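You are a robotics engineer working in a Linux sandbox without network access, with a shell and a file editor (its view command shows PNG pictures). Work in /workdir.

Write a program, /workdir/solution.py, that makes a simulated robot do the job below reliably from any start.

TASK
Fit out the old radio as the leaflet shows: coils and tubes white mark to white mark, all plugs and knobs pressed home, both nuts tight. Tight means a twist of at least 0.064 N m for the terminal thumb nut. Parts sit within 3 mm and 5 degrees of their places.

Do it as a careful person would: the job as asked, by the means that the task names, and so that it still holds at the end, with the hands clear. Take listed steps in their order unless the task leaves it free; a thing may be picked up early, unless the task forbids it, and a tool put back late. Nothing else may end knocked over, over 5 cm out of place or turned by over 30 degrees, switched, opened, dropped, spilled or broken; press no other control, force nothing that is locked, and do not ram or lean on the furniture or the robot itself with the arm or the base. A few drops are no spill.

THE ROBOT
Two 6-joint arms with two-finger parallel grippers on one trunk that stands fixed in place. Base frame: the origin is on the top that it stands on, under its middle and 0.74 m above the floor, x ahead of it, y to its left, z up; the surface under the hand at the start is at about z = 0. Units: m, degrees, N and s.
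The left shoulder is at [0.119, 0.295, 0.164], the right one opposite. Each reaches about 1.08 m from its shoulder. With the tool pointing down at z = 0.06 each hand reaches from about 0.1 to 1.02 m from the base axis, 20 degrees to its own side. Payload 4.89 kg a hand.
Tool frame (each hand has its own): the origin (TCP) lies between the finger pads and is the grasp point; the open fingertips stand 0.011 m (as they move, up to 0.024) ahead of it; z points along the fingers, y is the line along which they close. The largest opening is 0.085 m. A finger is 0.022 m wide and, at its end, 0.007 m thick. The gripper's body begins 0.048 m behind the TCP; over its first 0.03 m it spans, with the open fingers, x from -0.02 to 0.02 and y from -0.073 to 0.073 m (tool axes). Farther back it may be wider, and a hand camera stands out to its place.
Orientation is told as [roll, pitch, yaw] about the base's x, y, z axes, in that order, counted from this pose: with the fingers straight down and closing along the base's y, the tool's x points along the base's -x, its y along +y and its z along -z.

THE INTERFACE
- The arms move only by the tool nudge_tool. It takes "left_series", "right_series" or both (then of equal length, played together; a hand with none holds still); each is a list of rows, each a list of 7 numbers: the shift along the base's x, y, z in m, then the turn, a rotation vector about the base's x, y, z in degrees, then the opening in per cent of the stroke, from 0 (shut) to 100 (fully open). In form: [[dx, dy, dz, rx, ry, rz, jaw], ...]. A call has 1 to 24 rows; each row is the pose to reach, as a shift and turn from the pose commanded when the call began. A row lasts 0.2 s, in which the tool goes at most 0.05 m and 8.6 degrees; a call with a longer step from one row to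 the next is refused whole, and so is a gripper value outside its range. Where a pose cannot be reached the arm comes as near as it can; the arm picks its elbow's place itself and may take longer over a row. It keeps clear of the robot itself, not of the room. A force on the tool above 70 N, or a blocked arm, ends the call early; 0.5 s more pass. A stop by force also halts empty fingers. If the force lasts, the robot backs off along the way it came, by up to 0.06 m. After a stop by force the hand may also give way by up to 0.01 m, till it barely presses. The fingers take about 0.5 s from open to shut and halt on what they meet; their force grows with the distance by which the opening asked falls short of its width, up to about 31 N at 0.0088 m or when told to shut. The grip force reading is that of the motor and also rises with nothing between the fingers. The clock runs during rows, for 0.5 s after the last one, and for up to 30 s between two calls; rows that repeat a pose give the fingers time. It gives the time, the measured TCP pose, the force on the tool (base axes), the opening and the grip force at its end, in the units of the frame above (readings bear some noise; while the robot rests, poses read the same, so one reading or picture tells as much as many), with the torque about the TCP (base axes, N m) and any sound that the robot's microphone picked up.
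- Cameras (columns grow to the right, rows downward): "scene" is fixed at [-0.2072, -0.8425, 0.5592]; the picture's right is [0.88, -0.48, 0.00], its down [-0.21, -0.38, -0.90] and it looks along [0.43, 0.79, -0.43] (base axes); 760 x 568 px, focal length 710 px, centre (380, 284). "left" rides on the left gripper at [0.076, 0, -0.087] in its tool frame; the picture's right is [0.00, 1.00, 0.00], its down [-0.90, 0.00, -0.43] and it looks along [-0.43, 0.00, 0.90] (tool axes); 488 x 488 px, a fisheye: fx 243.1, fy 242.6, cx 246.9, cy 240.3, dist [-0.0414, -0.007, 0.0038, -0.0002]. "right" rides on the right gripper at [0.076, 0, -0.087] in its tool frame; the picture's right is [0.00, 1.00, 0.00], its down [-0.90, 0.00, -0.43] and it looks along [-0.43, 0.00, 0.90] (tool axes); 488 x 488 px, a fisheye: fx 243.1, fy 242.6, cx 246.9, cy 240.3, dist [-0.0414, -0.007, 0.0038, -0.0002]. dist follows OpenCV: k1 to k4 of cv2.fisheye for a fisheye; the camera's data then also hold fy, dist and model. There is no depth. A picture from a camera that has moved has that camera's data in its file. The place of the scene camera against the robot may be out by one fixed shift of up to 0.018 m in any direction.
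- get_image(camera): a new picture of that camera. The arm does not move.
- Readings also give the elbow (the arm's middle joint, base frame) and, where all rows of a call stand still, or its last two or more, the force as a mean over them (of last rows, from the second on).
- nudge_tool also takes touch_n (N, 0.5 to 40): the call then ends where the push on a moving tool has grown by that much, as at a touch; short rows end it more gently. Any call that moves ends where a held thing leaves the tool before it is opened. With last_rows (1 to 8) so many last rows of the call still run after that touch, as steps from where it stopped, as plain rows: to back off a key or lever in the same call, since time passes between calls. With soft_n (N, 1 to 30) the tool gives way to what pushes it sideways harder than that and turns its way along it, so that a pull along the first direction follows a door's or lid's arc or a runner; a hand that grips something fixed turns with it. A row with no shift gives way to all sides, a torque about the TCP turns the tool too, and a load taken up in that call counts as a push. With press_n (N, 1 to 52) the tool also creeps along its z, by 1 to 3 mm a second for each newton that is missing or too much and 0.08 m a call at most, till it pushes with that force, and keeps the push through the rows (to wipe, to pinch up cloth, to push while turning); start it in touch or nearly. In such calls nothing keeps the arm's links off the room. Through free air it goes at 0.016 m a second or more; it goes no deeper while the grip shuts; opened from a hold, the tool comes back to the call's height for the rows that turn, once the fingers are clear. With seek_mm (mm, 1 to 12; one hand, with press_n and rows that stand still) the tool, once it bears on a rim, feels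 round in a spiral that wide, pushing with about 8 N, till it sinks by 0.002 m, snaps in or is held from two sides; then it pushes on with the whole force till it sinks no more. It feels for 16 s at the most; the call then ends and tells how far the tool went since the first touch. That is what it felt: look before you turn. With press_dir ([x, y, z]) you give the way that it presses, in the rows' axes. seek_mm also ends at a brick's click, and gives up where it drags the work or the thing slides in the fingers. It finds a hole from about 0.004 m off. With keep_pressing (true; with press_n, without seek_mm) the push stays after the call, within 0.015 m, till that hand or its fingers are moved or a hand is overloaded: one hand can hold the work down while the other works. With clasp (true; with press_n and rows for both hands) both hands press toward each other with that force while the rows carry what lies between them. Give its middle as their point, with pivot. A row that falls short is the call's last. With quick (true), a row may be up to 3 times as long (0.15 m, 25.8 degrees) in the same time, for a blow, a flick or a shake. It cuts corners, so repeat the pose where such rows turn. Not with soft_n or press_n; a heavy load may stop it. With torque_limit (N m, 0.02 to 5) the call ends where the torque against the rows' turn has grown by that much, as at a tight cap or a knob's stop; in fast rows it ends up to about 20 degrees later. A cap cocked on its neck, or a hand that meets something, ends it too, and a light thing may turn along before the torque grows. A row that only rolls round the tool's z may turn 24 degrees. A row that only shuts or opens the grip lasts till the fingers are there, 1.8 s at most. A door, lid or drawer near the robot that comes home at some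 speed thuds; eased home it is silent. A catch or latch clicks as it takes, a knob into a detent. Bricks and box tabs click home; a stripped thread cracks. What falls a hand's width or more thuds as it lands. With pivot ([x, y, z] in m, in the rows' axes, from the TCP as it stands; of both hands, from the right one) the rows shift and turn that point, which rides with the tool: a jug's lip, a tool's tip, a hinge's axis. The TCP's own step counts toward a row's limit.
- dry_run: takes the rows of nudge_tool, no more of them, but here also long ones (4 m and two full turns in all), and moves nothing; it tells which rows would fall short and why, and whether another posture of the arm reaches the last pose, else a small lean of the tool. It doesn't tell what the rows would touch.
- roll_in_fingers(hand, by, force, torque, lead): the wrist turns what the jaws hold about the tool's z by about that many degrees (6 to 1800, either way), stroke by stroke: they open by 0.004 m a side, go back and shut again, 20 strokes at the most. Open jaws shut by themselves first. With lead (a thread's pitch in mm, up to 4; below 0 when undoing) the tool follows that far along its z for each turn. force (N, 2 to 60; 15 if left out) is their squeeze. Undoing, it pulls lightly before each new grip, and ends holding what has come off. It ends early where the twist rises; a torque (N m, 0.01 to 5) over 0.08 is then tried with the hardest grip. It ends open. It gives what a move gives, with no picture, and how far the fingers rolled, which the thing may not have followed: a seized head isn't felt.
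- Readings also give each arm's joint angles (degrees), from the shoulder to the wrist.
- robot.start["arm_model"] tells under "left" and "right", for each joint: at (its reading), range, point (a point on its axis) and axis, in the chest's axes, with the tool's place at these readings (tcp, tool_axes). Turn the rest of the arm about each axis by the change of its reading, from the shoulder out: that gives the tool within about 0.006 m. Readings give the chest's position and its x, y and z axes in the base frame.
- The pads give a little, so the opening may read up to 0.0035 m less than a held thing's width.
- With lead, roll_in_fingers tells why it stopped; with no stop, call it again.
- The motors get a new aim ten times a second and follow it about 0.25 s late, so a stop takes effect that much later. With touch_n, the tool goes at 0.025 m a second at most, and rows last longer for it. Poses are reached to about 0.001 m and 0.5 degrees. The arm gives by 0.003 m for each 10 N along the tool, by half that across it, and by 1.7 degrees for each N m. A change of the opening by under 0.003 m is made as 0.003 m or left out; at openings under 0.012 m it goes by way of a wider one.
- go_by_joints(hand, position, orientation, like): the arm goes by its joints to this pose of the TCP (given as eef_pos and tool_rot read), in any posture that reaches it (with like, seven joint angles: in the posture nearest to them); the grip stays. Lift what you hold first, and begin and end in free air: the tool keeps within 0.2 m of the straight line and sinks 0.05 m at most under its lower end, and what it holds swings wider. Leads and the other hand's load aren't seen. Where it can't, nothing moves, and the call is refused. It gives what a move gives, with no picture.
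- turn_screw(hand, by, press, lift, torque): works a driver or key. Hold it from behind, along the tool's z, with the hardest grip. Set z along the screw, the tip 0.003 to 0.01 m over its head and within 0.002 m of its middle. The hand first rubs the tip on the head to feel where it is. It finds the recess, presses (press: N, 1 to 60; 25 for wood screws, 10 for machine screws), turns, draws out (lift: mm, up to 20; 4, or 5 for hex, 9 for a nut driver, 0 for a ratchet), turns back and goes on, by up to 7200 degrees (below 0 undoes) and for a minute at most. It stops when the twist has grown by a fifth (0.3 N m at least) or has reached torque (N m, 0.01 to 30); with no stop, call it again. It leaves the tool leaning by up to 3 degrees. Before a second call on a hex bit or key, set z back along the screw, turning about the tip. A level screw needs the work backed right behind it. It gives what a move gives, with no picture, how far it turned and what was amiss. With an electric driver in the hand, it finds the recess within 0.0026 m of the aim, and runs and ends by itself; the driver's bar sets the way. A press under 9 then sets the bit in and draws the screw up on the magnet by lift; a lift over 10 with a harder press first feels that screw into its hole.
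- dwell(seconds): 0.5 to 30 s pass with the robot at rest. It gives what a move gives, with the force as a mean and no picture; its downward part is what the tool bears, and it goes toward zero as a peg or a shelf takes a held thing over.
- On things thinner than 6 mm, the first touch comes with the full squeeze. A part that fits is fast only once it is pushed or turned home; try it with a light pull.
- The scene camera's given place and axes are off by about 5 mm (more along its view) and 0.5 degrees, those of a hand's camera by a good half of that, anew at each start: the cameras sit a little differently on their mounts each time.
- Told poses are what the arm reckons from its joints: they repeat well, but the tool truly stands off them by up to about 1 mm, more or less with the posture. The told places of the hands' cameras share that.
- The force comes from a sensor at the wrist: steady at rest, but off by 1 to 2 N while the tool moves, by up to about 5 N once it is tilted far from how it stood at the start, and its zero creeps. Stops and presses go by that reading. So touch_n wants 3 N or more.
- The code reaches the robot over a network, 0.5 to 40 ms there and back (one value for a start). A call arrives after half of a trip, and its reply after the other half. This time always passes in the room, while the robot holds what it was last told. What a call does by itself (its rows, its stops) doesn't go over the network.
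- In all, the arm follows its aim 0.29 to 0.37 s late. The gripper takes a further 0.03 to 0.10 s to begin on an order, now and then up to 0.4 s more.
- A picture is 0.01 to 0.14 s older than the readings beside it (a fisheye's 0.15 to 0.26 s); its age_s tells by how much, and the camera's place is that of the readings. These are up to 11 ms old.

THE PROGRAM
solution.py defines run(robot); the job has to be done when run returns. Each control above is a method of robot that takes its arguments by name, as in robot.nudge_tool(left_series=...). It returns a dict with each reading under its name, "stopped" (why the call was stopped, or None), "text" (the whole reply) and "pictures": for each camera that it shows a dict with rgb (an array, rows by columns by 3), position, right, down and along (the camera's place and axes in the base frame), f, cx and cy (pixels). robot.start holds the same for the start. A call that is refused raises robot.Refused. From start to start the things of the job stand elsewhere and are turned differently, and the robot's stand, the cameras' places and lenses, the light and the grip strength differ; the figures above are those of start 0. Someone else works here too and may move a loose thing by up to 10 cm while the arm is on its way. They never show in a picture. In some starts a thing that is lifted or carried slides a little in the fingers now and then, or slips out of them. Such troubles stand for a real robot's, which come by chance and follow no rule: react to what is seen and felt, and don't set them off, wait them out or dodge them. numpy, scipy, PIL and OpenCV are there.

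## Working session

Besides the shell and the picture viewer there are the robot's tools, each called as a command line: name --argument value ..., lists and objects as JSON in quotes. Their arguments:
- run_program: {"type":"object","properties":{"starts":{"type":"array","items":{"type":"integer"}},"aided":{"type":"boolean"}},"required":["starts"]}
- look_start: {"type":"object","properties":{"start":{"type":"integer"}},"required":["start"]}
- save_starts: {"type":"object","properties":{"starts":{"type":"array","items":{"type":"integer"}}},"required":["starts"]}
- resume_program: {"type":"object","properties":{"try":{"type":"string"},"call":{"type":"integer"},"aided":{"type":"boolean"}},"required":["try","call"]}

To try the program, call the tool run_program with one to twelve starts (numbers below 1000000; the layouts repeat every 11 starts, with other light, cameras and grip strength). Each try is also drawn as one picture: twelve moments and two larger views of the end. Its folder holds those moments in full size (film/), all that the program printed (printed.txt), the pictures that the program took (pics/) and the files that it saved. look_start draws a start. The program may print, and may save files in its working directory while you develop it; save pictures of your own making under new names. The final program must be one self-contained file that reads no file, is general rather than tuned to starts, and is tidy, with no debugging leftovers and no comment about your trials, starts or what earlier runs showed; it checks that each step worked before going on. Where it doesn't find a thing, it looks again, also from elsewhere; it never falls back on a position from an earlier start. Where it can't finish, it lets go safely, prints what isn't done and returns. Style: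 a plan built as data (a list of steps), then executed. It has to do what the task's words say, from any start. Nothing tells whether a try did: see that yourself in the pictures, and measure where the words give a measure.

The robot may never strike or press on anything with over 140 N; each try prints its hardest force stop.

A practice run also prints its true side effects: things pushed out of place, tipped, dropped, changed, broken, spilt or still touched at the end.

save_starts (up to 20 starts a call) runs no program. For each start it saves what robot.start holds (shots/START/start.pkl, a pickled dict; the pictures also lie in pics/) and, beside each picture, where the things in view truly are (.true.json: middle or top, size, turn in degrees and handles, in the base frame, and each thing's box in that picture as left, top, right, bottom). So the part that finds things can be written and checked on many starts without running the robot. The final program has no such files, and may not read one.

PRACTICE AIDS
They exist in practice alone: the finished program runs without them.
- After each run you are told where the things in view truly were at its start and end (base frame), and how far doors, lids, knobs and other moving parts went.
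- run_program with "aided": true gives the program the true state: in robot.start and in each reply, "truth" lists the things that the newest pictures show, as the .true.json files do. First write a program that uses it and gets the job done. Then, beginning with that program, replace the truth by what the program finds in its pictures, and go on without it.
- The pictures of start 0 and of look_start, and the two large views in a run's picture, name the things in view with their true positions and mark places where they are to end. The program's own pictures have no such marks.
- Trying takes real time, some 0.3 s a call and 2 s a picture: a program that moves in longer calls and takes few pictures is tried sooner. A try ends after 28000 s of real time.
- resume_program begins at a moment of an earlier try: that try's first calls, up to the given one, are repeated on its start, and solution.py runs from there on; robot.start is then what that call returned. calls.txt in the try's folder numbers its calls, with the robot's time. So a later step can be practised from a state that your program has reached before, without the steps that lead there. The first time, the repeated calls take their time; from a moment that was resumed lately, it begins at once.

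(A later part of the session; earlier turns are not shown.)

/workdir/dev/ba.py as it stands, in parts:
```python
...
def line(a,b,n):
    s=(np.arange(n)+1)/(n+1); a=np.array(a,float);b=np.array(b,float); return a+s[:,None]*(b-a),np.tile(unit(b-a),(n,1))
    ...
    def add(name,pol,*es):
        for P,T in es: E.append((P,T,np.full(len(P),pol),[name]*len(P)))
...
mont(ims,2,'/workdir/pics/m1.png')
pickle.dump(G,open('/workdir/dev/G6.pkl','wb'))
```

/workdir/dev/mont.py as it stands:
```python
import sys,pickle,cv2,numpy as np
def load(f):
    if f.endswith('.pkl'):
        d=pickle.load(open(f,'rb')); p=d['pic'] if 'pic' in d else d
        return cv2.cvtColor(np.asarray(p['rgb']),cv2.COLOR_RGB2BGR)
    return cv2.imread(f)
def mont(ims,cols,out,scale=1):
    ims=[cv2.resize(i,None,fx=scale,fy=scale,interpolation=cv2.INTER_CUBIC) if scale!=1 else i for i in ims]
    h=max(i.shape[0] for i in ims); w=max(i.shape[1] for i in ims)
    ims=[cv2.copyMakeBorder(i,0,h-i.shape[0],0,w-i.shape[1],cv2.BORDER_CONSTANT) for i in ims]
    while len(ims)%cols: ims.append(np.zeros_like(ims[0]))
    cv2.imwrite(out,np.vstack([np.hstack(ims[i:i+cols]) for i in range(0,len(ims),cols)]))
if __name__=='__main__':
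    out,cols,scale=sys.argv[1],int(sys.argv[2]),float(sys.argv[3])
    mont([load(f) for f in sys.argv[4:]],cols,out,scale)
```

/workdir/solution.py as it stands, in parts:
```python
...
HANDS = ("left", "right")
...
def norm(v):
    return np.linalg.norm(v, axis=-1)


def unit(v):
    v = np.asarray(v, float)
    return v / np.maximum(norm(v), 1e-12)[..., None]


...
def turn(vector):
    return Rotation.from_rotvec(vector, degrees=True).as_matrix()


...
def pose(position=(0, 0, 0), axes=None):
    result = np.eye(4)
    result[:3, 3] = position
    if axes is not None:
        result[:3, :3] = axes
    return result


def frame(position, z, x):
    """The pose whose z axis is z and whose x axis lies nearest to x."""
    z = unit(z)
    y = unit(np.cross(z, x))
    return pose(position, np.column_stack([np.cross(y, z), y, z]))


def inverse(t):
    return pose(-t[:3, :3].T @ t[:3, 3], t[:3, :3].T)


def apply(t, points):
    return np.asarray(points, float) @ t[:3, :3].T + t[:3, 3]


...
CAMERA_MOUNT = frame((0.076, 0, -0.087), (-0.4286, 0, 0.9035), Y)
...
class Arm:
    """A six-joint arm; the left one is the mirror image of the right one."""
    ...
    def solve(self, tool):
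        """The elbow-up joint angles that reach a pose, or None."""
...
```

```bash
cd /workdir; grep -v '^left_\|^right_\|^chest\|^time_s' runs/006_start6/printed.txt | cut -c1-190 | sed 's/pos \[[^]]*\] //' | head -70; python3 - <<'EOF'
import sys,glob,os; sys.path.insert(0,'/workdir/dev')
from mont import *
d='/workdir/runs/006_start6/'
for t,o in (('red','m1'),('det','m2')):
    fs=sorted(glob.glob(d+t+'*.pkl'),key=os.path.getmtime); print([os.path.basename(f) for f in fs])
    mont([load(f)[100:440,80:420] for f in fs],5,f'/workdir/pics/{o}.png',1.15)
EOF
```

```text
down left t 6.9 rot [0.2, 0.1, 62.2] F [0.2, 0.5, 1.0] T [-0.08, 0.04, 0.01] gap 0.0462 0.0 err [-0.6  0.4 -0.4] 0.3 
grip left t 8.5 rot [0.1, 0.1, 62.2] F [0.1, 0.3, 0.9] T [-0.05, 0.02, 0.02] gap 0.0316 30.2 err [-0.6  0.4 -0.3] 0.24 
lift left t 9.8 rot [0.1, 0.1, 62.2] F [-0.7, 0.2, -0.3] T [-0.05, -0.1, 0.0] gap 0.0316 30.4 err [-0.8  0.4  0.1] 0.24 
at handover left t 17.2 rot [0.0, -45.2, -90.2] F [-0.5, -1.3, -1.7] T [-0.01, -0.08, 0.06] gap 0.0313 30.0 err [-0.3  0.4 -0.2] 0.28 
spacing [0.00853057]
None
B in right t 26.7 rot [-0.2, -42.9, 90.1] F [0.2, -1.0, 1.2] T [-0.04, 0.06, 0.01] gap 0.0561 0.2 err [-0.4  0.6 -0.5] 0.18 
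 left t 26.7 rot [0.0, -45.2, -90.1] F [-0.1, -1.1, -1.5] T [-0.01, -0.03, 0.02] gap 0.0313 30.9 err [ 0.   0.5 -0.3] 0.22 
B grip right t 28.3 rot [-0.3, -43.0, 90.1] F [1.1, -0.8, 1.4] T [-0.08, 0.01, -0.06] gap 0.0354 30.0 err [ 0.5  0.3 -0.6] 0.24 
 left t 28.3 rot [0.0, -45.2, -90.2] F [-1.4, -1.0, -1.8] T [0.04, -0.05, 0.0] gap 0.0313 30.3 err [-0.2  0.5 -0.4] 0.28 
A open right t 30.8 rot [-0.3, -42.9, 90.1] F [0.0, -0.7, 1.3] T [-0.1, 0.03, -0.02] gap 0.0354 29.5 err [ 0.3  0.4 -0.8] 0.26 
spin 0 [  16.53451079  -15.37957296  135.95771818  135.4388403    49.17572901
 -157.90841109] [0.03750324]
spin 60 [ 16.53451079 -15.37957296 135.95771818 135.4388403   49.17572901
 -97.90841109] [0.03382804]
spin 120 [ 16.53451079 -15.37957296 135.95771818 135.4388403   49.17572901
 -37.90841109] [0.03429603]
spin 180 [ 16.53451079 -15.37957296 135.95771818 135.4388403   49.17572901
  22.09158891] [0.03750324]
above right t 66.4 rot [0.0, 0.1, -88.0] F [-0.1, 0.1, -0.5] T [-0.03, -0.02, 0.01] gap 0.0354 29.4 err [ 0.1  0.2 -0.1] 0.18 
near right t 68.5 rot [0.0, 0.1, -88.0] F [-0.3, -0.1, 0.4] T [0.0, -0.04, 0.0] gap 0.0354 29.8 err [ 0.2  0.5 -0.2] 0.18 
16.0 15.7 right t 70.2 rot [0.0, 0.1, -88.0] F [0.0, 0.1, 0.3] T [-0.03, 0.01, -0.01] gap 0.0354 30.1 err [ 0.1  0.6 -0.3] 0.18 
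14.5 14.3 right t 71.9 rot [0.0, 0.1, -88.0] F [-0.4, 0.1, 0.1] T [-0.04, -0.04, -0.01] gap 0.0354 29.5 err [ 0.1  0.5 -0.2] 0.18 
13.0 13.5 right t 73.6 rot [0.0, 0.1, -88.0] F [-0.5, 0.0, 2.7] T [-0.04, -0.04, 0.01] gap 0.0354 29.4 err [0.3 0.7 0.5] 0.18 
11.5 13.4 right t 75.3 rot [0.0, 0.1, -88.0] F [-0.6, -0.7, 5.7] T [-0.06, 0.05, 0.01] gap 0.0354 29.3 err [0.4 0.7 1.9] 0.18 
10.0 13.4 right t 77.0 rot [-0.1, 0.1, -88.0] F [-0.8, -0.9, 7.9] T [-0.07, 0.1, 0.0] gap 0.0354 29.5 err [0.4 0.8 3.4] 0.21 
8.5 13.4 right t 78.7 rot [-0.1, 0.0, -88.0] F [-1.9, -1.6, 13.1] T [-0.14, 0.1, 0.0] gap 0.0354 29.6 err [0.6 0.9 4.9] 0.18 
7.0 13.4 right t 80.4 rot [-0.2, 0.0, -88.0] F [-2.2, -2.3, 15.8] T [-0.17, 0.16, 0.02] gap 0.0354 29.5 err [0.6 1.  6.4] 0.25 
5.5 13.3 right t 82.1 rot [-0.2, 0.1, -87.9] F [-3.0, -3.3, 20.7] T [-0.19, 0.2, 0.02] gap 0.0354 29.5 err [0.8 1.1 7.8] 0.23 
4.0 13.3 right t 83.8 rot [0.0, 0.2, -88.0] F [-1.4, -0.9, 22.0] T [-0.15, 0.23, 0.0] gap 0.0354 29.8 err [0.6 1.  9.3] 0.25 
2.5 13.2 right t 85.5 rot [0.1, 0.3, -88.0] F [-3.6, -2.5, 26.6] T [-0.08, 0.17, -0.01] gap 0.0354 29.4 err [ 0.7  0.9 10.7] 0.35 
1.0 13.0 right t 87.1 rot [0.3, 0.4, -88.0] F [-2.8, -2.8, 28.8] T [-0.04, 0.02, 0.01] gap 0.0354 29.4 err [ 0.8  1.2 12. ] 0.52 
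-0.5 12.2 right t 88.8 rot [0.4, 0.5, -88.0] F [-3.3, -2.7, 30.5] T [-0.01, 0.02, 0.0] gap 0.0354 29.3 err [ 1.   1.3 12.7] 0.66 
-2.0 11.1 right t 90.5 rot [0.4, 0.5, -87.9] F [-3.7, -2.3, 30.5] T [-0.02, -0.04, 0.0] gap 0.0354 29.7 err [ 1.1  1.5 13.1] 0.64 
-3.5 7.8 right t 93.0 rot [0.2, 0.3, -88.0] F [-2.7, -1.5, 26.5] T [0.02, -0.02, 0.0] gap 0.0323 30.3 err [ 1.2  1.9 11.3] 0.39 
-5.0 7.7 right t 94.7 rot [0.2, 0.4, -87.9] F [-4.5, -0.9, 30.9] T [0.06, -0.04, 0.01] gap 0.0323 30.0 err [ 1.2  1.7 12.7] 0.45 
-6.5 7.7 right t 96.3 rot [0.2, 0.2, -88.0] F [-4.3, -3.2, 33.6] T [0.0, 0.02, 0.0] gap 0.0326 29.9 err [ 1.3  2.  14.2] 0.32 
-8.0 6.0 right t 98.0 rot [0.3, 0.2, -87.9] F [-2.0, -2.8, 33.2] T [-0.07, -0.02, 0.01] gap 0.0323 30.6 err [ 1.2  1.9 14. ] 0.36 
-9.5 5.3 right t 99.7 rot [0.2, 0.2, -88.0] F [-4.5, -3.1, 34.1] T [-0.07, 0.05, 0.01] gap 0.0323 30.3 err [ 1.2  2.1 14.8] 0.32 
-11.0 0.8 right t 101.4 rot [0.1, 0.3, -88.0] F [-1.0, 0.5, 28.0] T [-0.02, 0.14, 0.0] gap 0.0313 26.5 err [ 1.2  2.  11.8] 0.35 
right joints allow a turn about the tool's z of: [40.0, -300.0]
[{'name': 'red radio coil', 'centre': [0.356, 0.005, 0.057], 'size': [0.036, 0.036, 0.079], 'yaw': -179.0, 'tilt': 90, 'foot_top_z': [0.036, 0.078]}] [0.33923116 0.0562464  0.0411    ]
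wall 289.209379196167 sim 108.8
down right t 119.3 rot [0.0, 0.2, 79.1] F [-0.4, -0.2, 0.1] T [0.02, -0.06, 0.0] gap 0.0462 0.1 err [ 0.2  0.5 -0.2] 0.22 
grip right t 120.9 rot [0.0, 0.1, 79.1] F [-0.5, -0.1, 0.2] T [0.02, -0.04, 0.01] gap 0.0303 30.8 err [0.3 0.5 0. ] 0.14 
lift right t 122.2 rot [0.0, 0.2, 79.1] F [-0.1, -0.1, -0.7] T [-0.03, -0.02, -0.03] gap 0.0303 31.1 err [-0.1  0.2  0.2] 0.22 
at handover right t 125.7 rot [-0.3, -45.0, 90.1] F [0.3, -0.4, 0.5] T [-0.08, 0.1, 0.01] gap 0.0303 30.8 err [ 0.   0.2 -0.2] 0.24 
spacing [0.00871673]
None
B in left t 133.7 rot [0.1, -42.8, -90.1] F [-0.8, -0.2, -1.3] T [-0.13, -0.1, 0.11] gap 0.0561 0.0 err [-0.6  0.3  0.5] 0.21 
 right t 133.7 rot [-0.3, -45.0, 90.1] F [0.7, -0.5, 0.7] T [-0.09, 0.13, 0.04] gap 0.0303 30.7 err [ 0.1  0.2 -0.4] 0.24 
B grip left t 135.3 rot [0.0, -42.9, -90.0] F [-1.7, 0.2, -0.7] T [-0.1, -0.08, 0.22] gap 0.0354 30.5 err [-0.8  0.5  0.6] 0.1 
 right t 135.3 rot [-0.3, -45.0, 90.0] F [0.9, -0.9, -0.1] T [-0.17, 0.07, -0.14] gap 0.0303 30.7 err [ 0.2  0.1 -0.6] 0.3 
A open left t 137.8 rot [0.0, -42.8, -90.0] F [-0.8, -0.3, -1.1] T [-0.09, -0.1, 0.11] gap 0.0354 30.6 err [-0.4  0.2 -0.2] 0.2 
spin 0 [ 14.94288666 -17.60399482 135.47839448 131.39269621  48.78552439
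  20.04636476] [0.03990384]
spin 60 [ 14.94288666 -17.60399482 135.47839448 131.39269621  48.78552439
 -39.95363524] [0.03978271]
spin 120 [ 14.94288666 -17.60399482 135.47839448 131.39269621  48.78552439
 -99.95363524] [0.03990384]
spin 180 [  14.94288666  -17.60399482  135.47839448  131.39269621   48.78552439
 -159.95363524] [0.03990384]
above left t 169.2 rot [0.1, -0.2, -87.8] F [-0.3, 0.0, 1.1] T [0.0, -0.05, 0.0] gap 0.0354 30.1 err [ 0.1  0.  -0.2] 0.23 
near left t 171.3 rot [0.1, -0.2, -87.8] F [-0.4, 0.2, 1.1] T [-0.05, -0.06, 0.02] gap 0.0354 31.1 err [-0.2  0.  -0.3] 0.23 
16.0 15.4 left t 173.0 rot [0.1, -0.2, -87.8] F [-1.0, 0.1, 0.6] T [-0.03, -0.16, 0.03] gap 0.0354 31.0 err [-0.3  0.2 -0.6] 0.23 
14.5 14.4 left t 174.7 rot [0.1, -0.2, -87.8] F [-1.1, -0.1, 0.7] T [0.0, -0.17, 0.03] gap 0.0354 30.7 err [-0.3 -0.2 -0.1] 0.23 
13.0 13.2 left t 176.4 rot [0.1, -0.2, -87.8] F [-0.6, 0.0, 0.5] T [-0.02, -0.1, 0.02] gap 0.0354 30.7 err [-0.3  0.1  0.2] 0.23 
11.5 13.2 left t 178.1 rot [0.0, -0.1, -87.8] F [-1.6, 0.8, 5.9] T [0.02, -0.07, 0.02] gap 0.0354 30.9 err [-0.2  0.   1.7] 0.11 
10.0 13.2 left t 179.8 rot [0.0, -0.1, -87.8] F [-1.9, 1.1, 7.8] T [0.05, -0.03, 0.02] gap 0.0354 31.3 err [-0.1 -0.1  3.2] 0.11 
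8.5 13.2 left t 181.5 rot [0.0, -0.3, -87.8] F [-2.0, 0.6, 13.1] T [-0.08, 0.09, 0.02] gap 0.0354 31.1 err [-0.1  0.2  4.7] 0.3 
['red_hover.pkl', 'red_heldA.pkl', 'red_preB.pkl', 'red_preA.pkl', 'red_bothA.pkl', 'red_heldB.pkl', 'red_spin0.pkl', 'red_spin1.pkl', 'red_spin2.pkl', 'red_spin3.pkl', 'red_above.pkl', 'red_near.pkl', 'red_in.pkl', 'red_after.pkl']
['det_hover.pkl', 'det_heldA.pkl', 'det_preB.pkl', 'det_preA.pkl', 'det_bothA.pkl', 'det_heldB.pkl', 'det_spin0.pkl', 'det_spin1.pkl', 'det_spin2.pkl', 'det_spin3.pkl', 'det_above.pkl', 'det_near.pkl', 'det_in.pkl', 'det_after.pkl']
```

View /workdir/pics/m1.png

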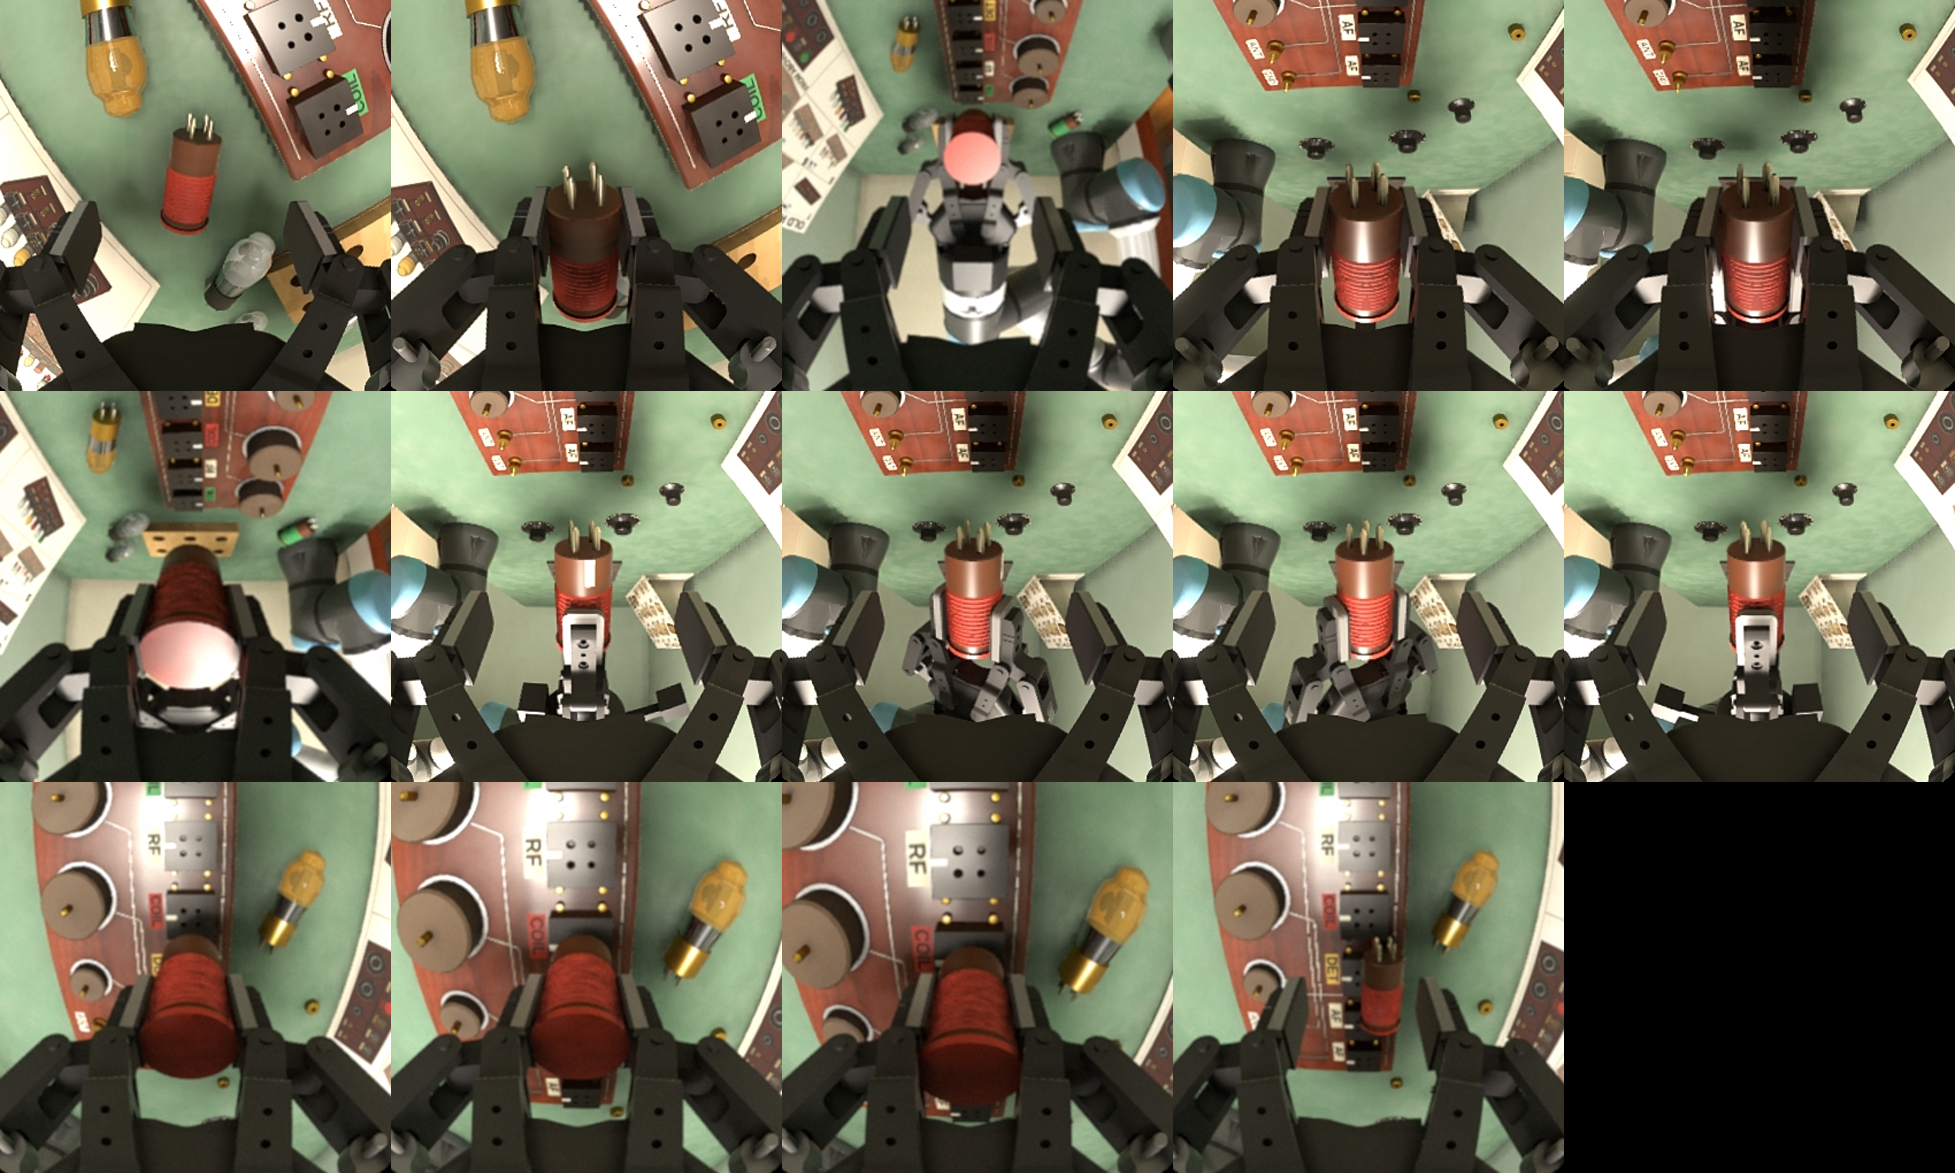

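View /workdir/pics/m2.png

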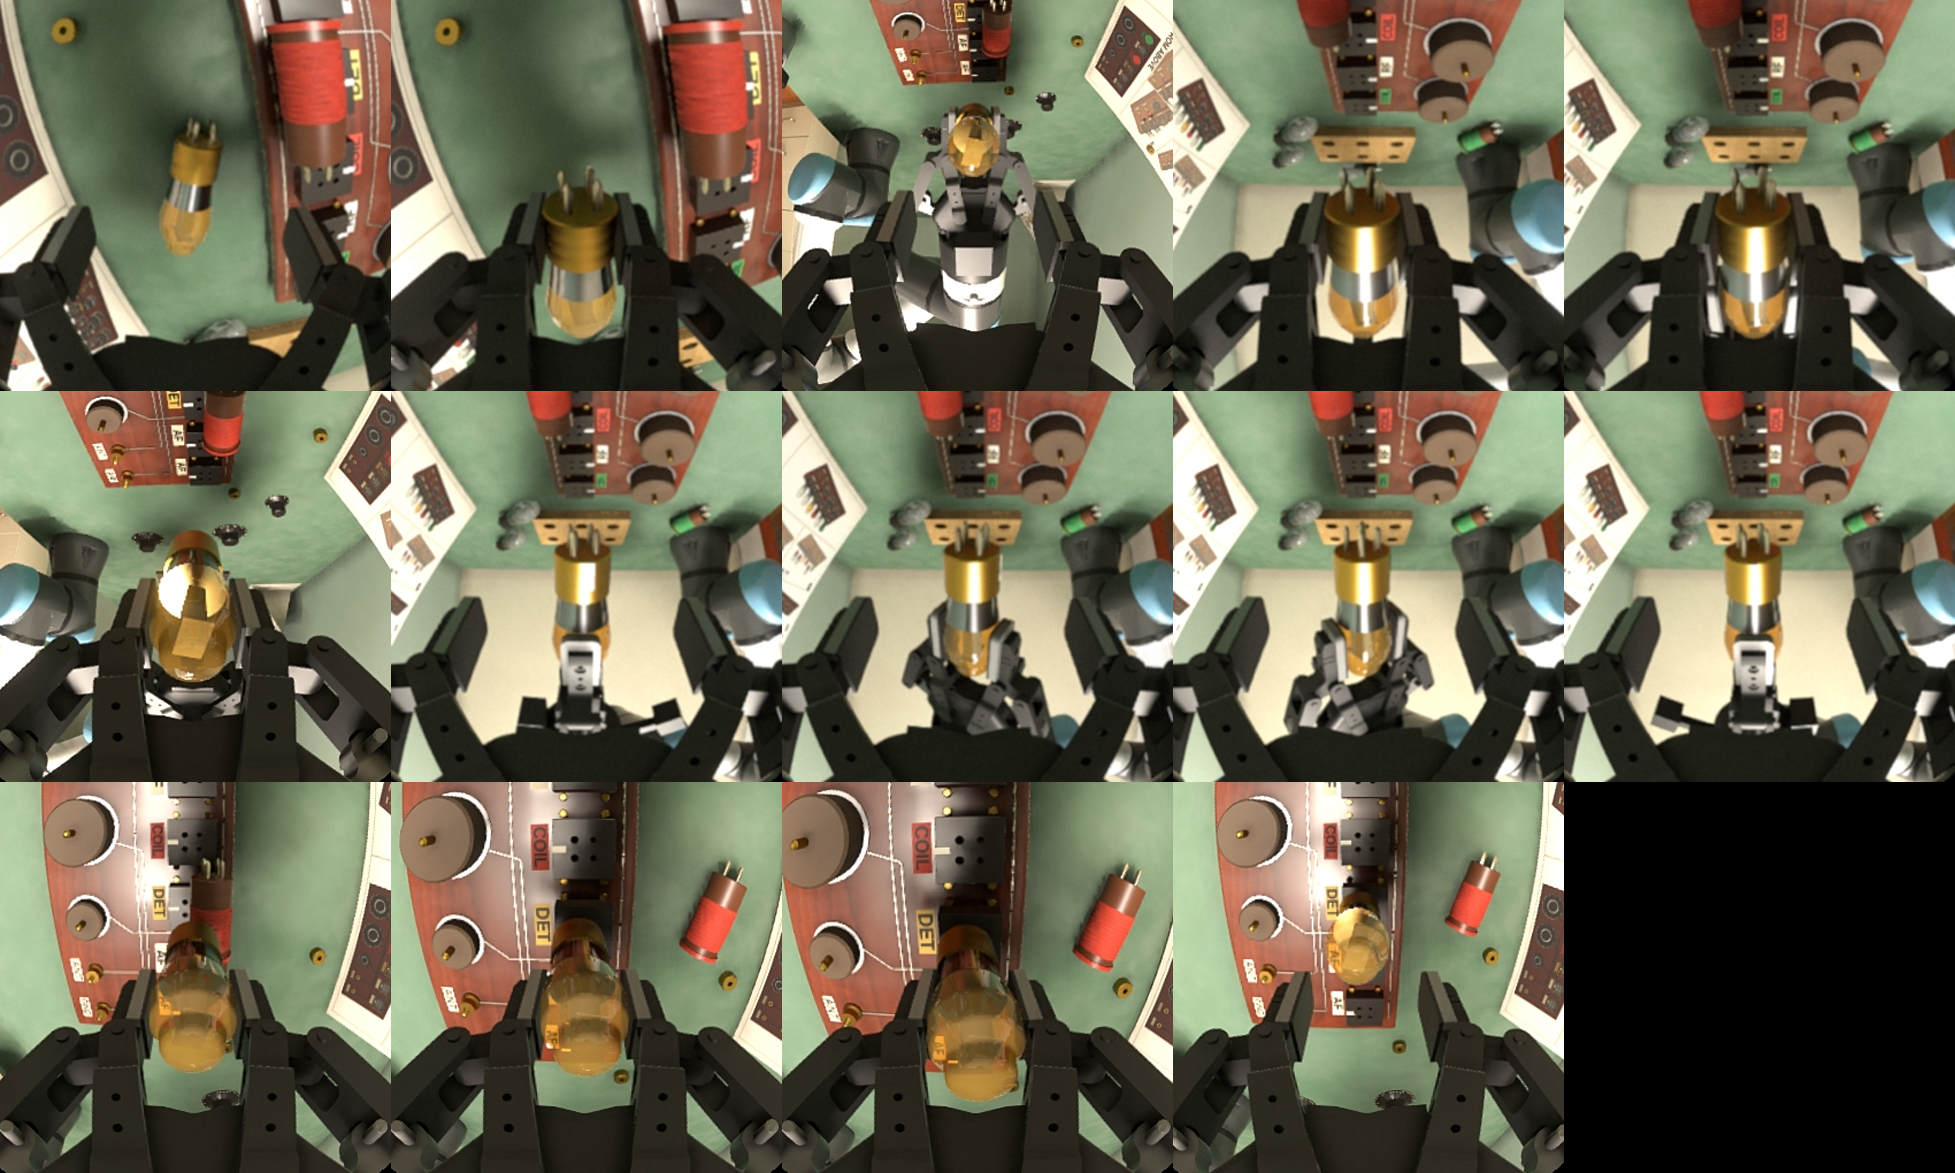

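```bash
cd /workdir; python3 - <<'EOF'
import sys,glob,os; sys.path.insert(0,'/workdir/dev')
from mont import *
d='/workdir/runs/006_start6/'
ims=[]
for t in ('red','det'):
    for n in ('heldA','bothA'): ims.append(load(d+f'{t}_{n}.pkl')[225:345,195:300])
    for k in range(4): ims.append(load(d+f'{t}_spin{k}.pkl')[200:320,195:300])
mont(ims,6,'/workdir/pics/m1.png',3.1)
EOF
```

```text
(no output)
```

View /workdir/pics/m1.png

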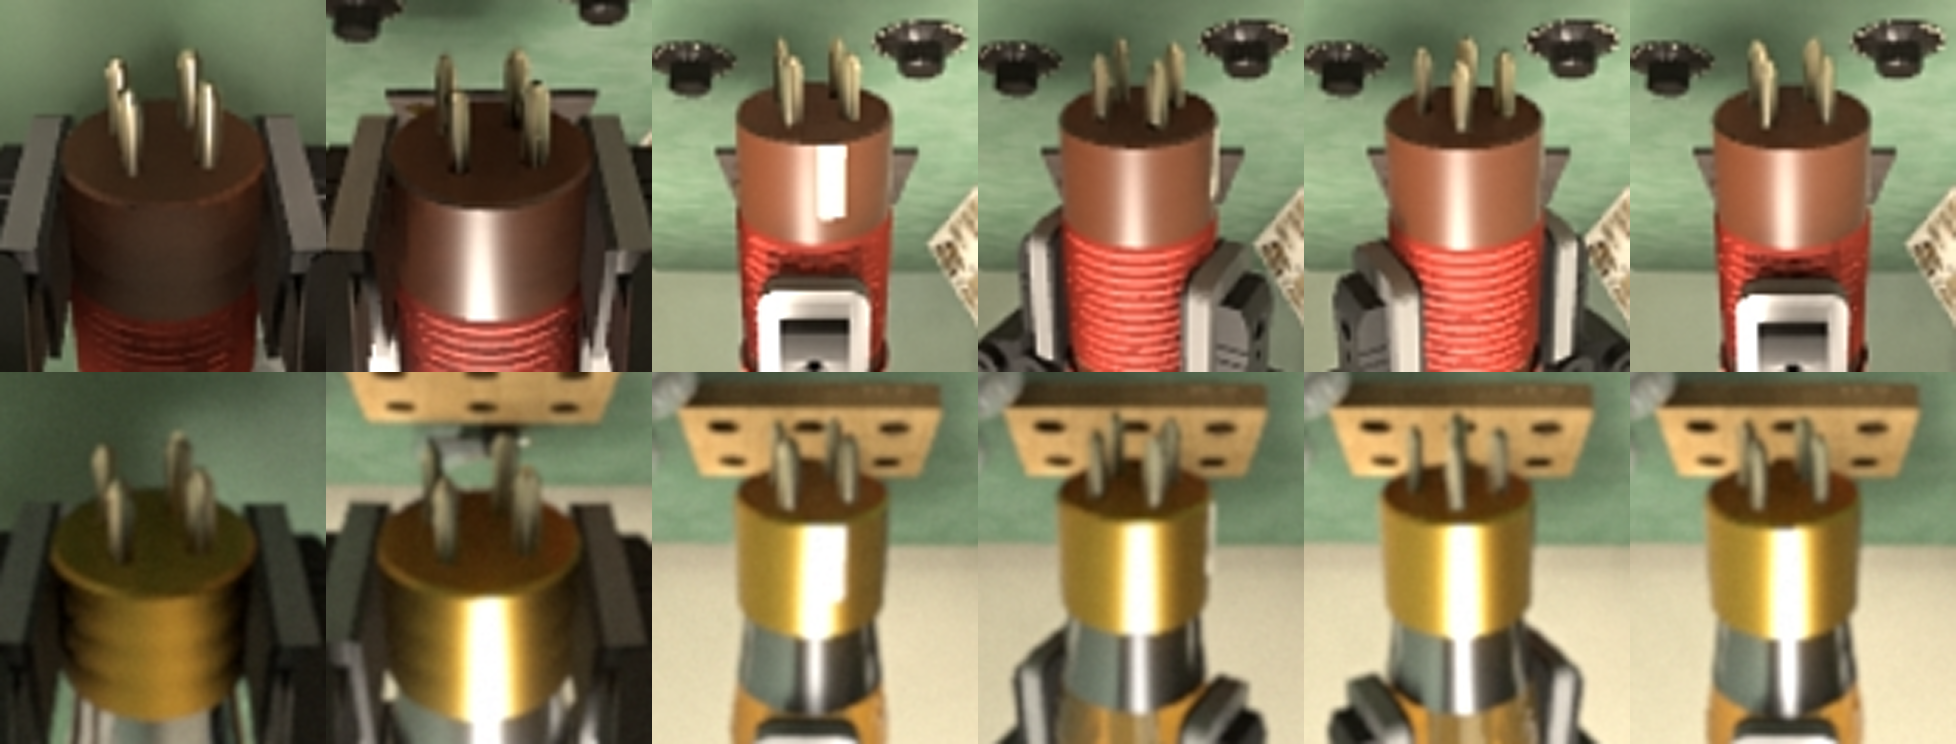

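```bash
cd /workdir; python3 dev/ba.py tool >/dev/null; cat > dev/c1_vision.py <<'EOF'


# ---------------------------------------------------------------------------------------------
# Pictures, and fitting a thing's edges to them
# ---------------------------------------------------------------------------------------------

class View:
    """A hand camera's picture, with where both hands were and what the robot hides in it."""

    def __init__(self, picture, hand, tools, balls, mounts):
        self.hand, self.tools, self.mounts = hand, tools, mounts
        self.rgb = np.asarray(picture["rgb"], np.float32)
        self.tone = cv2.GaussianBlur(np.sqrt(self.rgb + 5), (0, 0), 0.7)
        self.focal = np.array([picture["f"], picture["fy"]])
        self.middle = np.array([picture["cx"], picture["cy"]])
        self.lens = np.append(np.array(picture["dist"])[::-1], 1.0)
        self.depth = np.full(self.rgb.shape[:2], 9.0, np.float32)
        centres = apply(inverse(self.place()), balls[:, :3])
        ring = circle((0, 0, 0), 1, 14)[0]
        for i in np.argsort(-norm(centres)):
            distance, radius = norm(centres[i]), balls[i, 3]
            if distance > 1.3 * radius and centres[i, 2] > 0.2 * distance:
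                rim = apply(frame(centres[i], centres[i], X), ring * 1.05 * radius - Z * radius ** 2 / distance)
                cv2.fillConvexPoly(self.depth, np.round(self.pixels(rim)).astype(np.int32), float(distance))

    def place(self, carrier=None):
        """The camera's pose in the base frame, or in the tool frame of the hand named as carrier."""
        place = self.tools[self.hand] @ self.mounts[self.hand]
        return place if carrier is None else inverse(self.tools[carrier]) @ place

    def pixels(self, local):
        off_axis = np.maximum(norm(local[..., :2]), 1e-9)
        angle = np.arctan2(off_axis, local[..., 2])
        scale = angle * np.polyval(self.lens, angle ** 2) / off_axis
        return local[..., :2] * scale[..., None] * self.focal + self.middle

    def sample(self, image, pixels):
        flat = pixels.reshape(-1, 2).astype(np.float32)
        padded = np.resize(flat, (len(flat) // 512 + 1, 512, 2))
        values = cv2.remap(image, padded, None, cv2.INTER_LINEAR)
        return values.reshape(-1, *image.shape[2:])[:len(flat)].reshape(*pixels.shape[:-1], *image.shape[2:])

    def sees(self, local):
        """Which points (camera frame) lie in the picture and not behind the robot."""
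        pixels = self.pixels(local)
        column, row = np.clip(np.round(pixels).astype(int), 0, len(self.depth) - 1).T
        inside = norm(pixels - self.middle) < 0.47 * len(self.depth)
        return inside & (self.depth[row, column].T > norm(local))


def circle(middle, radius, count):
    """Points on a level circle, and its direction at each."""
    angles = (np.arange(count) + 0.5) * 2 * np.pi / count
    out = np.stack([np.cos(angles), np.sin(angles), 0 * angles], -1)
    return np.add(middle, radius * out), np.cross(Z, out)


def stretch(a, b, count):
    """Points on a straight line, and its direction at each."""
    return np.linspace(a, b, count + 2)[1:-1], np.tile(unit(np.subtract(b, a)), (count, 1))


def oblong(middle, half_x, half_y, count_x, count_y):
    corners = np.add(middle, np.array([(-1, -1, 0), (1, -1, 0), (1, 1, 0), (-1, 1, 0)]) * (half_x, half_y, 0))
    return [stretch(corners[i], corners[(i + 1) % 4], count_y if i % 2 else count_x) for i in range(4)]


def edge_rows(lines, contrast=0):
    """Rows of point, direction and contrast (+1: brighter on the left of the direction, -1: darker)."""
    return np.vstack([np.column_stack([p, d, np.full(len(p), contrast)]) for p, d in lines])


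def sight_lines(points, eye):
    """Samples along the way from each point toward the eye."""
    steps = np.array([1.5, 3, 5, 8, 11, 15, 20, 26, 33, 41, 50, 60, 72, 86, 102]) / 1000
    return points[:, None] + unit(eye - points)[:, None] * steps[:, None]


def unblocked(points, eye, solids):
    """Which points the solids leave in sight."""
    lines, free = sight_lines(points, eye), np.ones(len(points), bool)
    for solid in solids:
        near = np.flatnonzero(free & (norm(points - solid.place[:3, 3]) < 0.11 + norm(solid.half)))
        free[near] = solid.distance(lines[near]).min(-1) > -0.0004
    return free


def find_edges(view, local, directions, contrast, reach):
    """Search across each expected edge: its normal, how far off the edge lies (pixels), its weight."""
    pixels = view.pixels(local)
    along = unit(view.pixels(local + 1e-4 * directions) - pixels)
    normal = np.stack([-along[:, 1], along[:, 0]], -1)
    steps = np.arange(-reach - 1.5, reach + 1.51, 0.5)
    across = pixels[:, None] + steps[:, None] * normal[:, None]
    profile = np.mean([view.sample(view.tone, across + k * along[:, None]) for k in (-0.8, 0, 0.8)], 0)
    change, steps = profile[:, :-3] - profile[:, 3:], steps[:-3] + 0.75
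    strength = np.where(contrast[:, None] == 0, norm(change),
                        np.maximum(change.sum(-1) * contrast[:, None], 0) / 1.7)
    middle = strength[:, 1:-1]
    peaks = (middle >= strength[:, :-2]) & (middle > strength[:, 2:])
    merit = peaks * np.minimum(middle, 2.5) * np.exp(-0.6 * (steps[1:-1] / reach) ** 2)
    best, rows = merit.argmax(1) + 1, np.arange(len(pixels))
    before, peak, after = (strength[rows, best + k] for k in (-1, 0, 1))
    offset = steps[best] + 0.25 * (before - after) / np.minimum(before - 2 * peak + after, -1e-6)
    return normal, offset, np.clip((peak - 0.35) / 0.9, 0, 1) * (merit.max(1) > 0)


def nudged(place, change):
    return place @ pose(change[:3], turn(change[3:6]))


def fit(shape, place, views, sigma, reaches=(5, 3, 2, 1.5), carrier=None, blockers=(), camera_sigma=None):
    """Move a shape from `place` till its edges lie on those in the views.

    `sigma` is how far it may be off along and about its own axes. With `camera_sigma`, the first
    view's camera may be off as well. Returns the pose, the share of its edges that were found there,
    and the change to that camera.
    """
    spread = np.concatenate([sigma, np.full(6, 1e-9) if camera_sigma is None else camera_sigma]) + 1e-9
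    probe = np.tile([1e-5] * 3 + [1e-2] * 3, 2)
    change, support = np.zeros(12), 0.0

    def relative(view, values):
        camera = view.place(carrier)
        if view.hand == views[0].hand:
            camera = nudged(camera, values[6:])
        return inverse(camera) @ nudged(place, values)

    for reach in reaches:
        slopes, offsets, weights = [], [], []
        for view in views:
            now = relative(view, change)
            eye = inverse(now)[:3, 3]
            edges = shape.edges(eye)
            edges = edges[view.sees(apply(now, edges[:, :3]))]
            if blockers:
                there = nudged(place, change)
                edges = edges[unblocked(apply(there, edges[:, :3]), apply(there, eye), blockers)]
            if len(edges) == 0:
                continue
            local = apply(now, edges[:, :3])
            normal, offset, weight = find_edges(view, local, edges[:, 3:6] @ now[:3, :3].T, edges[:, 6], reach)
            pixels, slope = view.pixels(local), np.zeros((len(edges), 12))
            for i in np.flatnonzero(spread > 1e-8):
                moved = view.pixels(apply(relative(view, change + probe * np.eye(12)[i]), edges[:, :3]))
                slope[:, i] = ((moved - pixels) * normal).sum(-1) / probe[i] * spread[i]
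            slopes.append(slope)
            offsets.append(offset)
            weights.append(weight)
        if sum(map(len, offsets)) < 12:
            return place, 0.0, np.zeros(6)
        slope, offset, weight = np.vstack(slopes), np.concatenate(offsets), np.concatenate(weights)
        step = np.zeros(12)
        for width in (1.0, 0.7, 0.5, 0.4, 0.4, 0.4):
            trust = weight / (1 + ((offset - slope @ step) / (width * reach)) ** 2) ** 2 / reach
            step = np.linalg.solve(slope.T @ (slope * trust[:, None]) + np.eye(12),
                                   slope.T @ (trust * offset) - change / spread)
        change += step * spread
        support = float(np.mean(weight * np.exp(-0.5 * ((offset - slope @ step) / 0.8) ** 2)))
    return nudged(place, change), support, change[6:]
EOF
cat > dev/dv.py <<'EOF'
import sys,glob,os,pickle,time; sys.path.insert(0,'/workdir/dev')
from mont import load,mont
exec(''.join(open(f).read() for f in sorted(glob.glob('/workdir/dev/[a-d]_*.py')+glob.glob('/workdir/dev/[a-d][0-9]_*.py'),key=lambda f:os.path.basename(f).replace('_','0'))))
np.set_printoptions(suppress=True,linewidth=200,precision=4)
START=pickle.load(open('/workdir/shots/0/start.pkl','rb')); ARMS={h:Arm(h,START) for h in HANDS}
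def mounts6():
    G=pickle.load(open('/workdir/dev/G6.pkl','rb'))
    return {h:CAMERA_MOUNT@pose(np.array([G[h+k] for k in 'xyz'])/1000,turn([G[h+k] for k in 'abc'])) for h in HANDS}
def loadview(f,mounts):
    D=pickle.load(open(f,'rb'))
    balls=[]
    for h in HANDS:
        q=D['joints'][h] if 'joints' in D else ARMS[h].solve(D['tool'][h])
        if q is not None: balls.append(np.concatenate(ARMS[h].balls(q,D['gap'][h]),1)[0])
    v=View(D['pic'],D['hand'],D['tool'],np.vstack(balls),mounts); v.D=D; v.name=os.path.basename(f)[:-4]
    return v
def draw(v,items,carrier=None,scale=4,half=60,centre=None,mask=False,gain=1.0):
    cam=inverse(v.place(carrier)); o=np.clip(v.rgb[...,::-1]*gain,0,255).astype(np.uint8).copy()
    if mask: o[v.depth<5]=o[v.depth<5]//2+np.array([70,0,0],np.uint8)
    o=cv2.resize(o,None,fx=scale,fy=scale,interpolation=cv2.INTER_CUBIC); c=None
    for shape,T in items:
        rel=cam@T; e=shape.edges(inverse(rel)[:3,3]); L=apply(rel,e[:,:3]); ok=v.sees(L); uv=v.pixels(L)
        if c is None: c=(uv.min(0)+uv.max(0))/2
        for u,k in zip(uv,ok): cv2.circle(o,tuple(np.round(((u+0.5)*scale-0.5)*16).astype(int)),12,(255,255,0) if k else (255,0,255),-1,cv2.LINE_AA,4)
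    if half is None: return o
    c=np.clip(c if centre is None else centre,half,487-half); x,y=(np.array(c)*scale).astype(int); h=int(half*scale)
    return o[y-h:y+h,x-h:x+h]
EOF
cat > mk.sh <<'EOF'
#!/bin/bash
# usage: mk.sh [experiment.py]
cd /workdir
python3 - "$@" <<'PY'
import glob,os,sys
fs=sorted(glob.glob('dev/[a-d]_*.py')+glob.glob('dev/[a-d][0-9]_*.py'),key=lambda f:os.path.basename(f).replace('_','0'))
if len(sys.argv)>1: fs+=['dev/x_util.py']+['dev/'+a for a in sys.argv[1:]]
open('solution.py','w').write(''.join(open(f).read() for f in fs))
PY
python3 -m py_compile solution.py && wc -l solution.py
EOF
python3 - <<'EOF'
exec(open('/workdir/dev/dv.py').read())
M=mounts6(); d='/workdir/runs/006_start6/'
def side(v,T,z0=-0.02,z1=0.1,hw=0.025,res=0.0001):
    # rectify onto the plane through the axis that faces the camera
    eye=apply(inverse(T),v.place()[:3,3]); s=unit(np.cross(Z,eye))
    r,z=np.meshgrid(np.arange(hw,-hw,-res),np.arange(z0,z1,res),indexing='ij')
    P=apply(inverse(v.place())@T,r[...,None]*s+z[...,None]*Z)
    uv=v.pixels(P).astype(np.float32); o=cv2.remap(v.rgb,uv,None,cv2.INTER_CUBIC).clip(0,255).astype(np.uint8)[...,::-1].copy()
    for k in range(-20,100,5):
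        x=int(round((k/1000-z0)/res)); cv2.line(o,(x,0),(x,12),(255,0,0)); cv2.putText(o,str(k),(x-8,24),0,0.4,(255,0,0))
    for k in range(-20,21,5):
        y=int(round((hw-k/1000)/res)); cv2.line(o,(0,y),(12,y),(255,0,0)); cv2.putText(o,str(k),(14,y+4),0,0.4,(255,0,0))
    print(v.name,eye)
    return o
ims=[]
v=loadview(d+'red_hover.pkl',M); P=v.D['part']
v=loadview('/workdir/runs/005_start6/red_0.pkl',M); ims.append(side(v,P))
v=loadview(d+'red_spin0.pkl',M); ims.append(side(v,v.D['part']))
v=loadview(d+'det_hover.pkl',M); Pd=v.D['part']
v=loadview(d+'red_heldA.pkl',M); ims.append(side(v,Pd))
v=loadview(d+'red_near.pkl',M); ims.append(side(v,Pd))
ax=turn(Z*27)@X; Pa=frame(np.array([0.433,0.099,0.017])-ax*0.0385,ax+0.035*Z,Z)
D=pickle.load(open('/workdir/runs/004_start0/amp.pkl','rb')); v=View(D['pic'],'right',{'right':pose(*D['pose'])},np.zeros((0,4)),{'right':CAMERA_MOUNT}); v.name='amp'; ims.append(side(v,Pa))
mont(ims,2,'/workdir/pics/m1.png',0.8)
ims=[]
for n in ('red_hover','red_heldA','red_spin1','red_near'):
    v=loadview(d+n+'.pkl',M); ims.append(draw(v,[],scale=1,half=None,mask=True,gain=1.5))
mont(ims,4,'/workdir/pics/m2.png')
EOF
```

```text
red_0 [0.0202 0.1284 0.0205]
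red_spin0 [ 0.1393 -0.0002 -0.0585]
red_heldA [0.0451 0.1554 0.061 ]
red_near [0.1002 0.1747 0.0902]
amp [ 0.1308 -0.0218 -0.0021]
```

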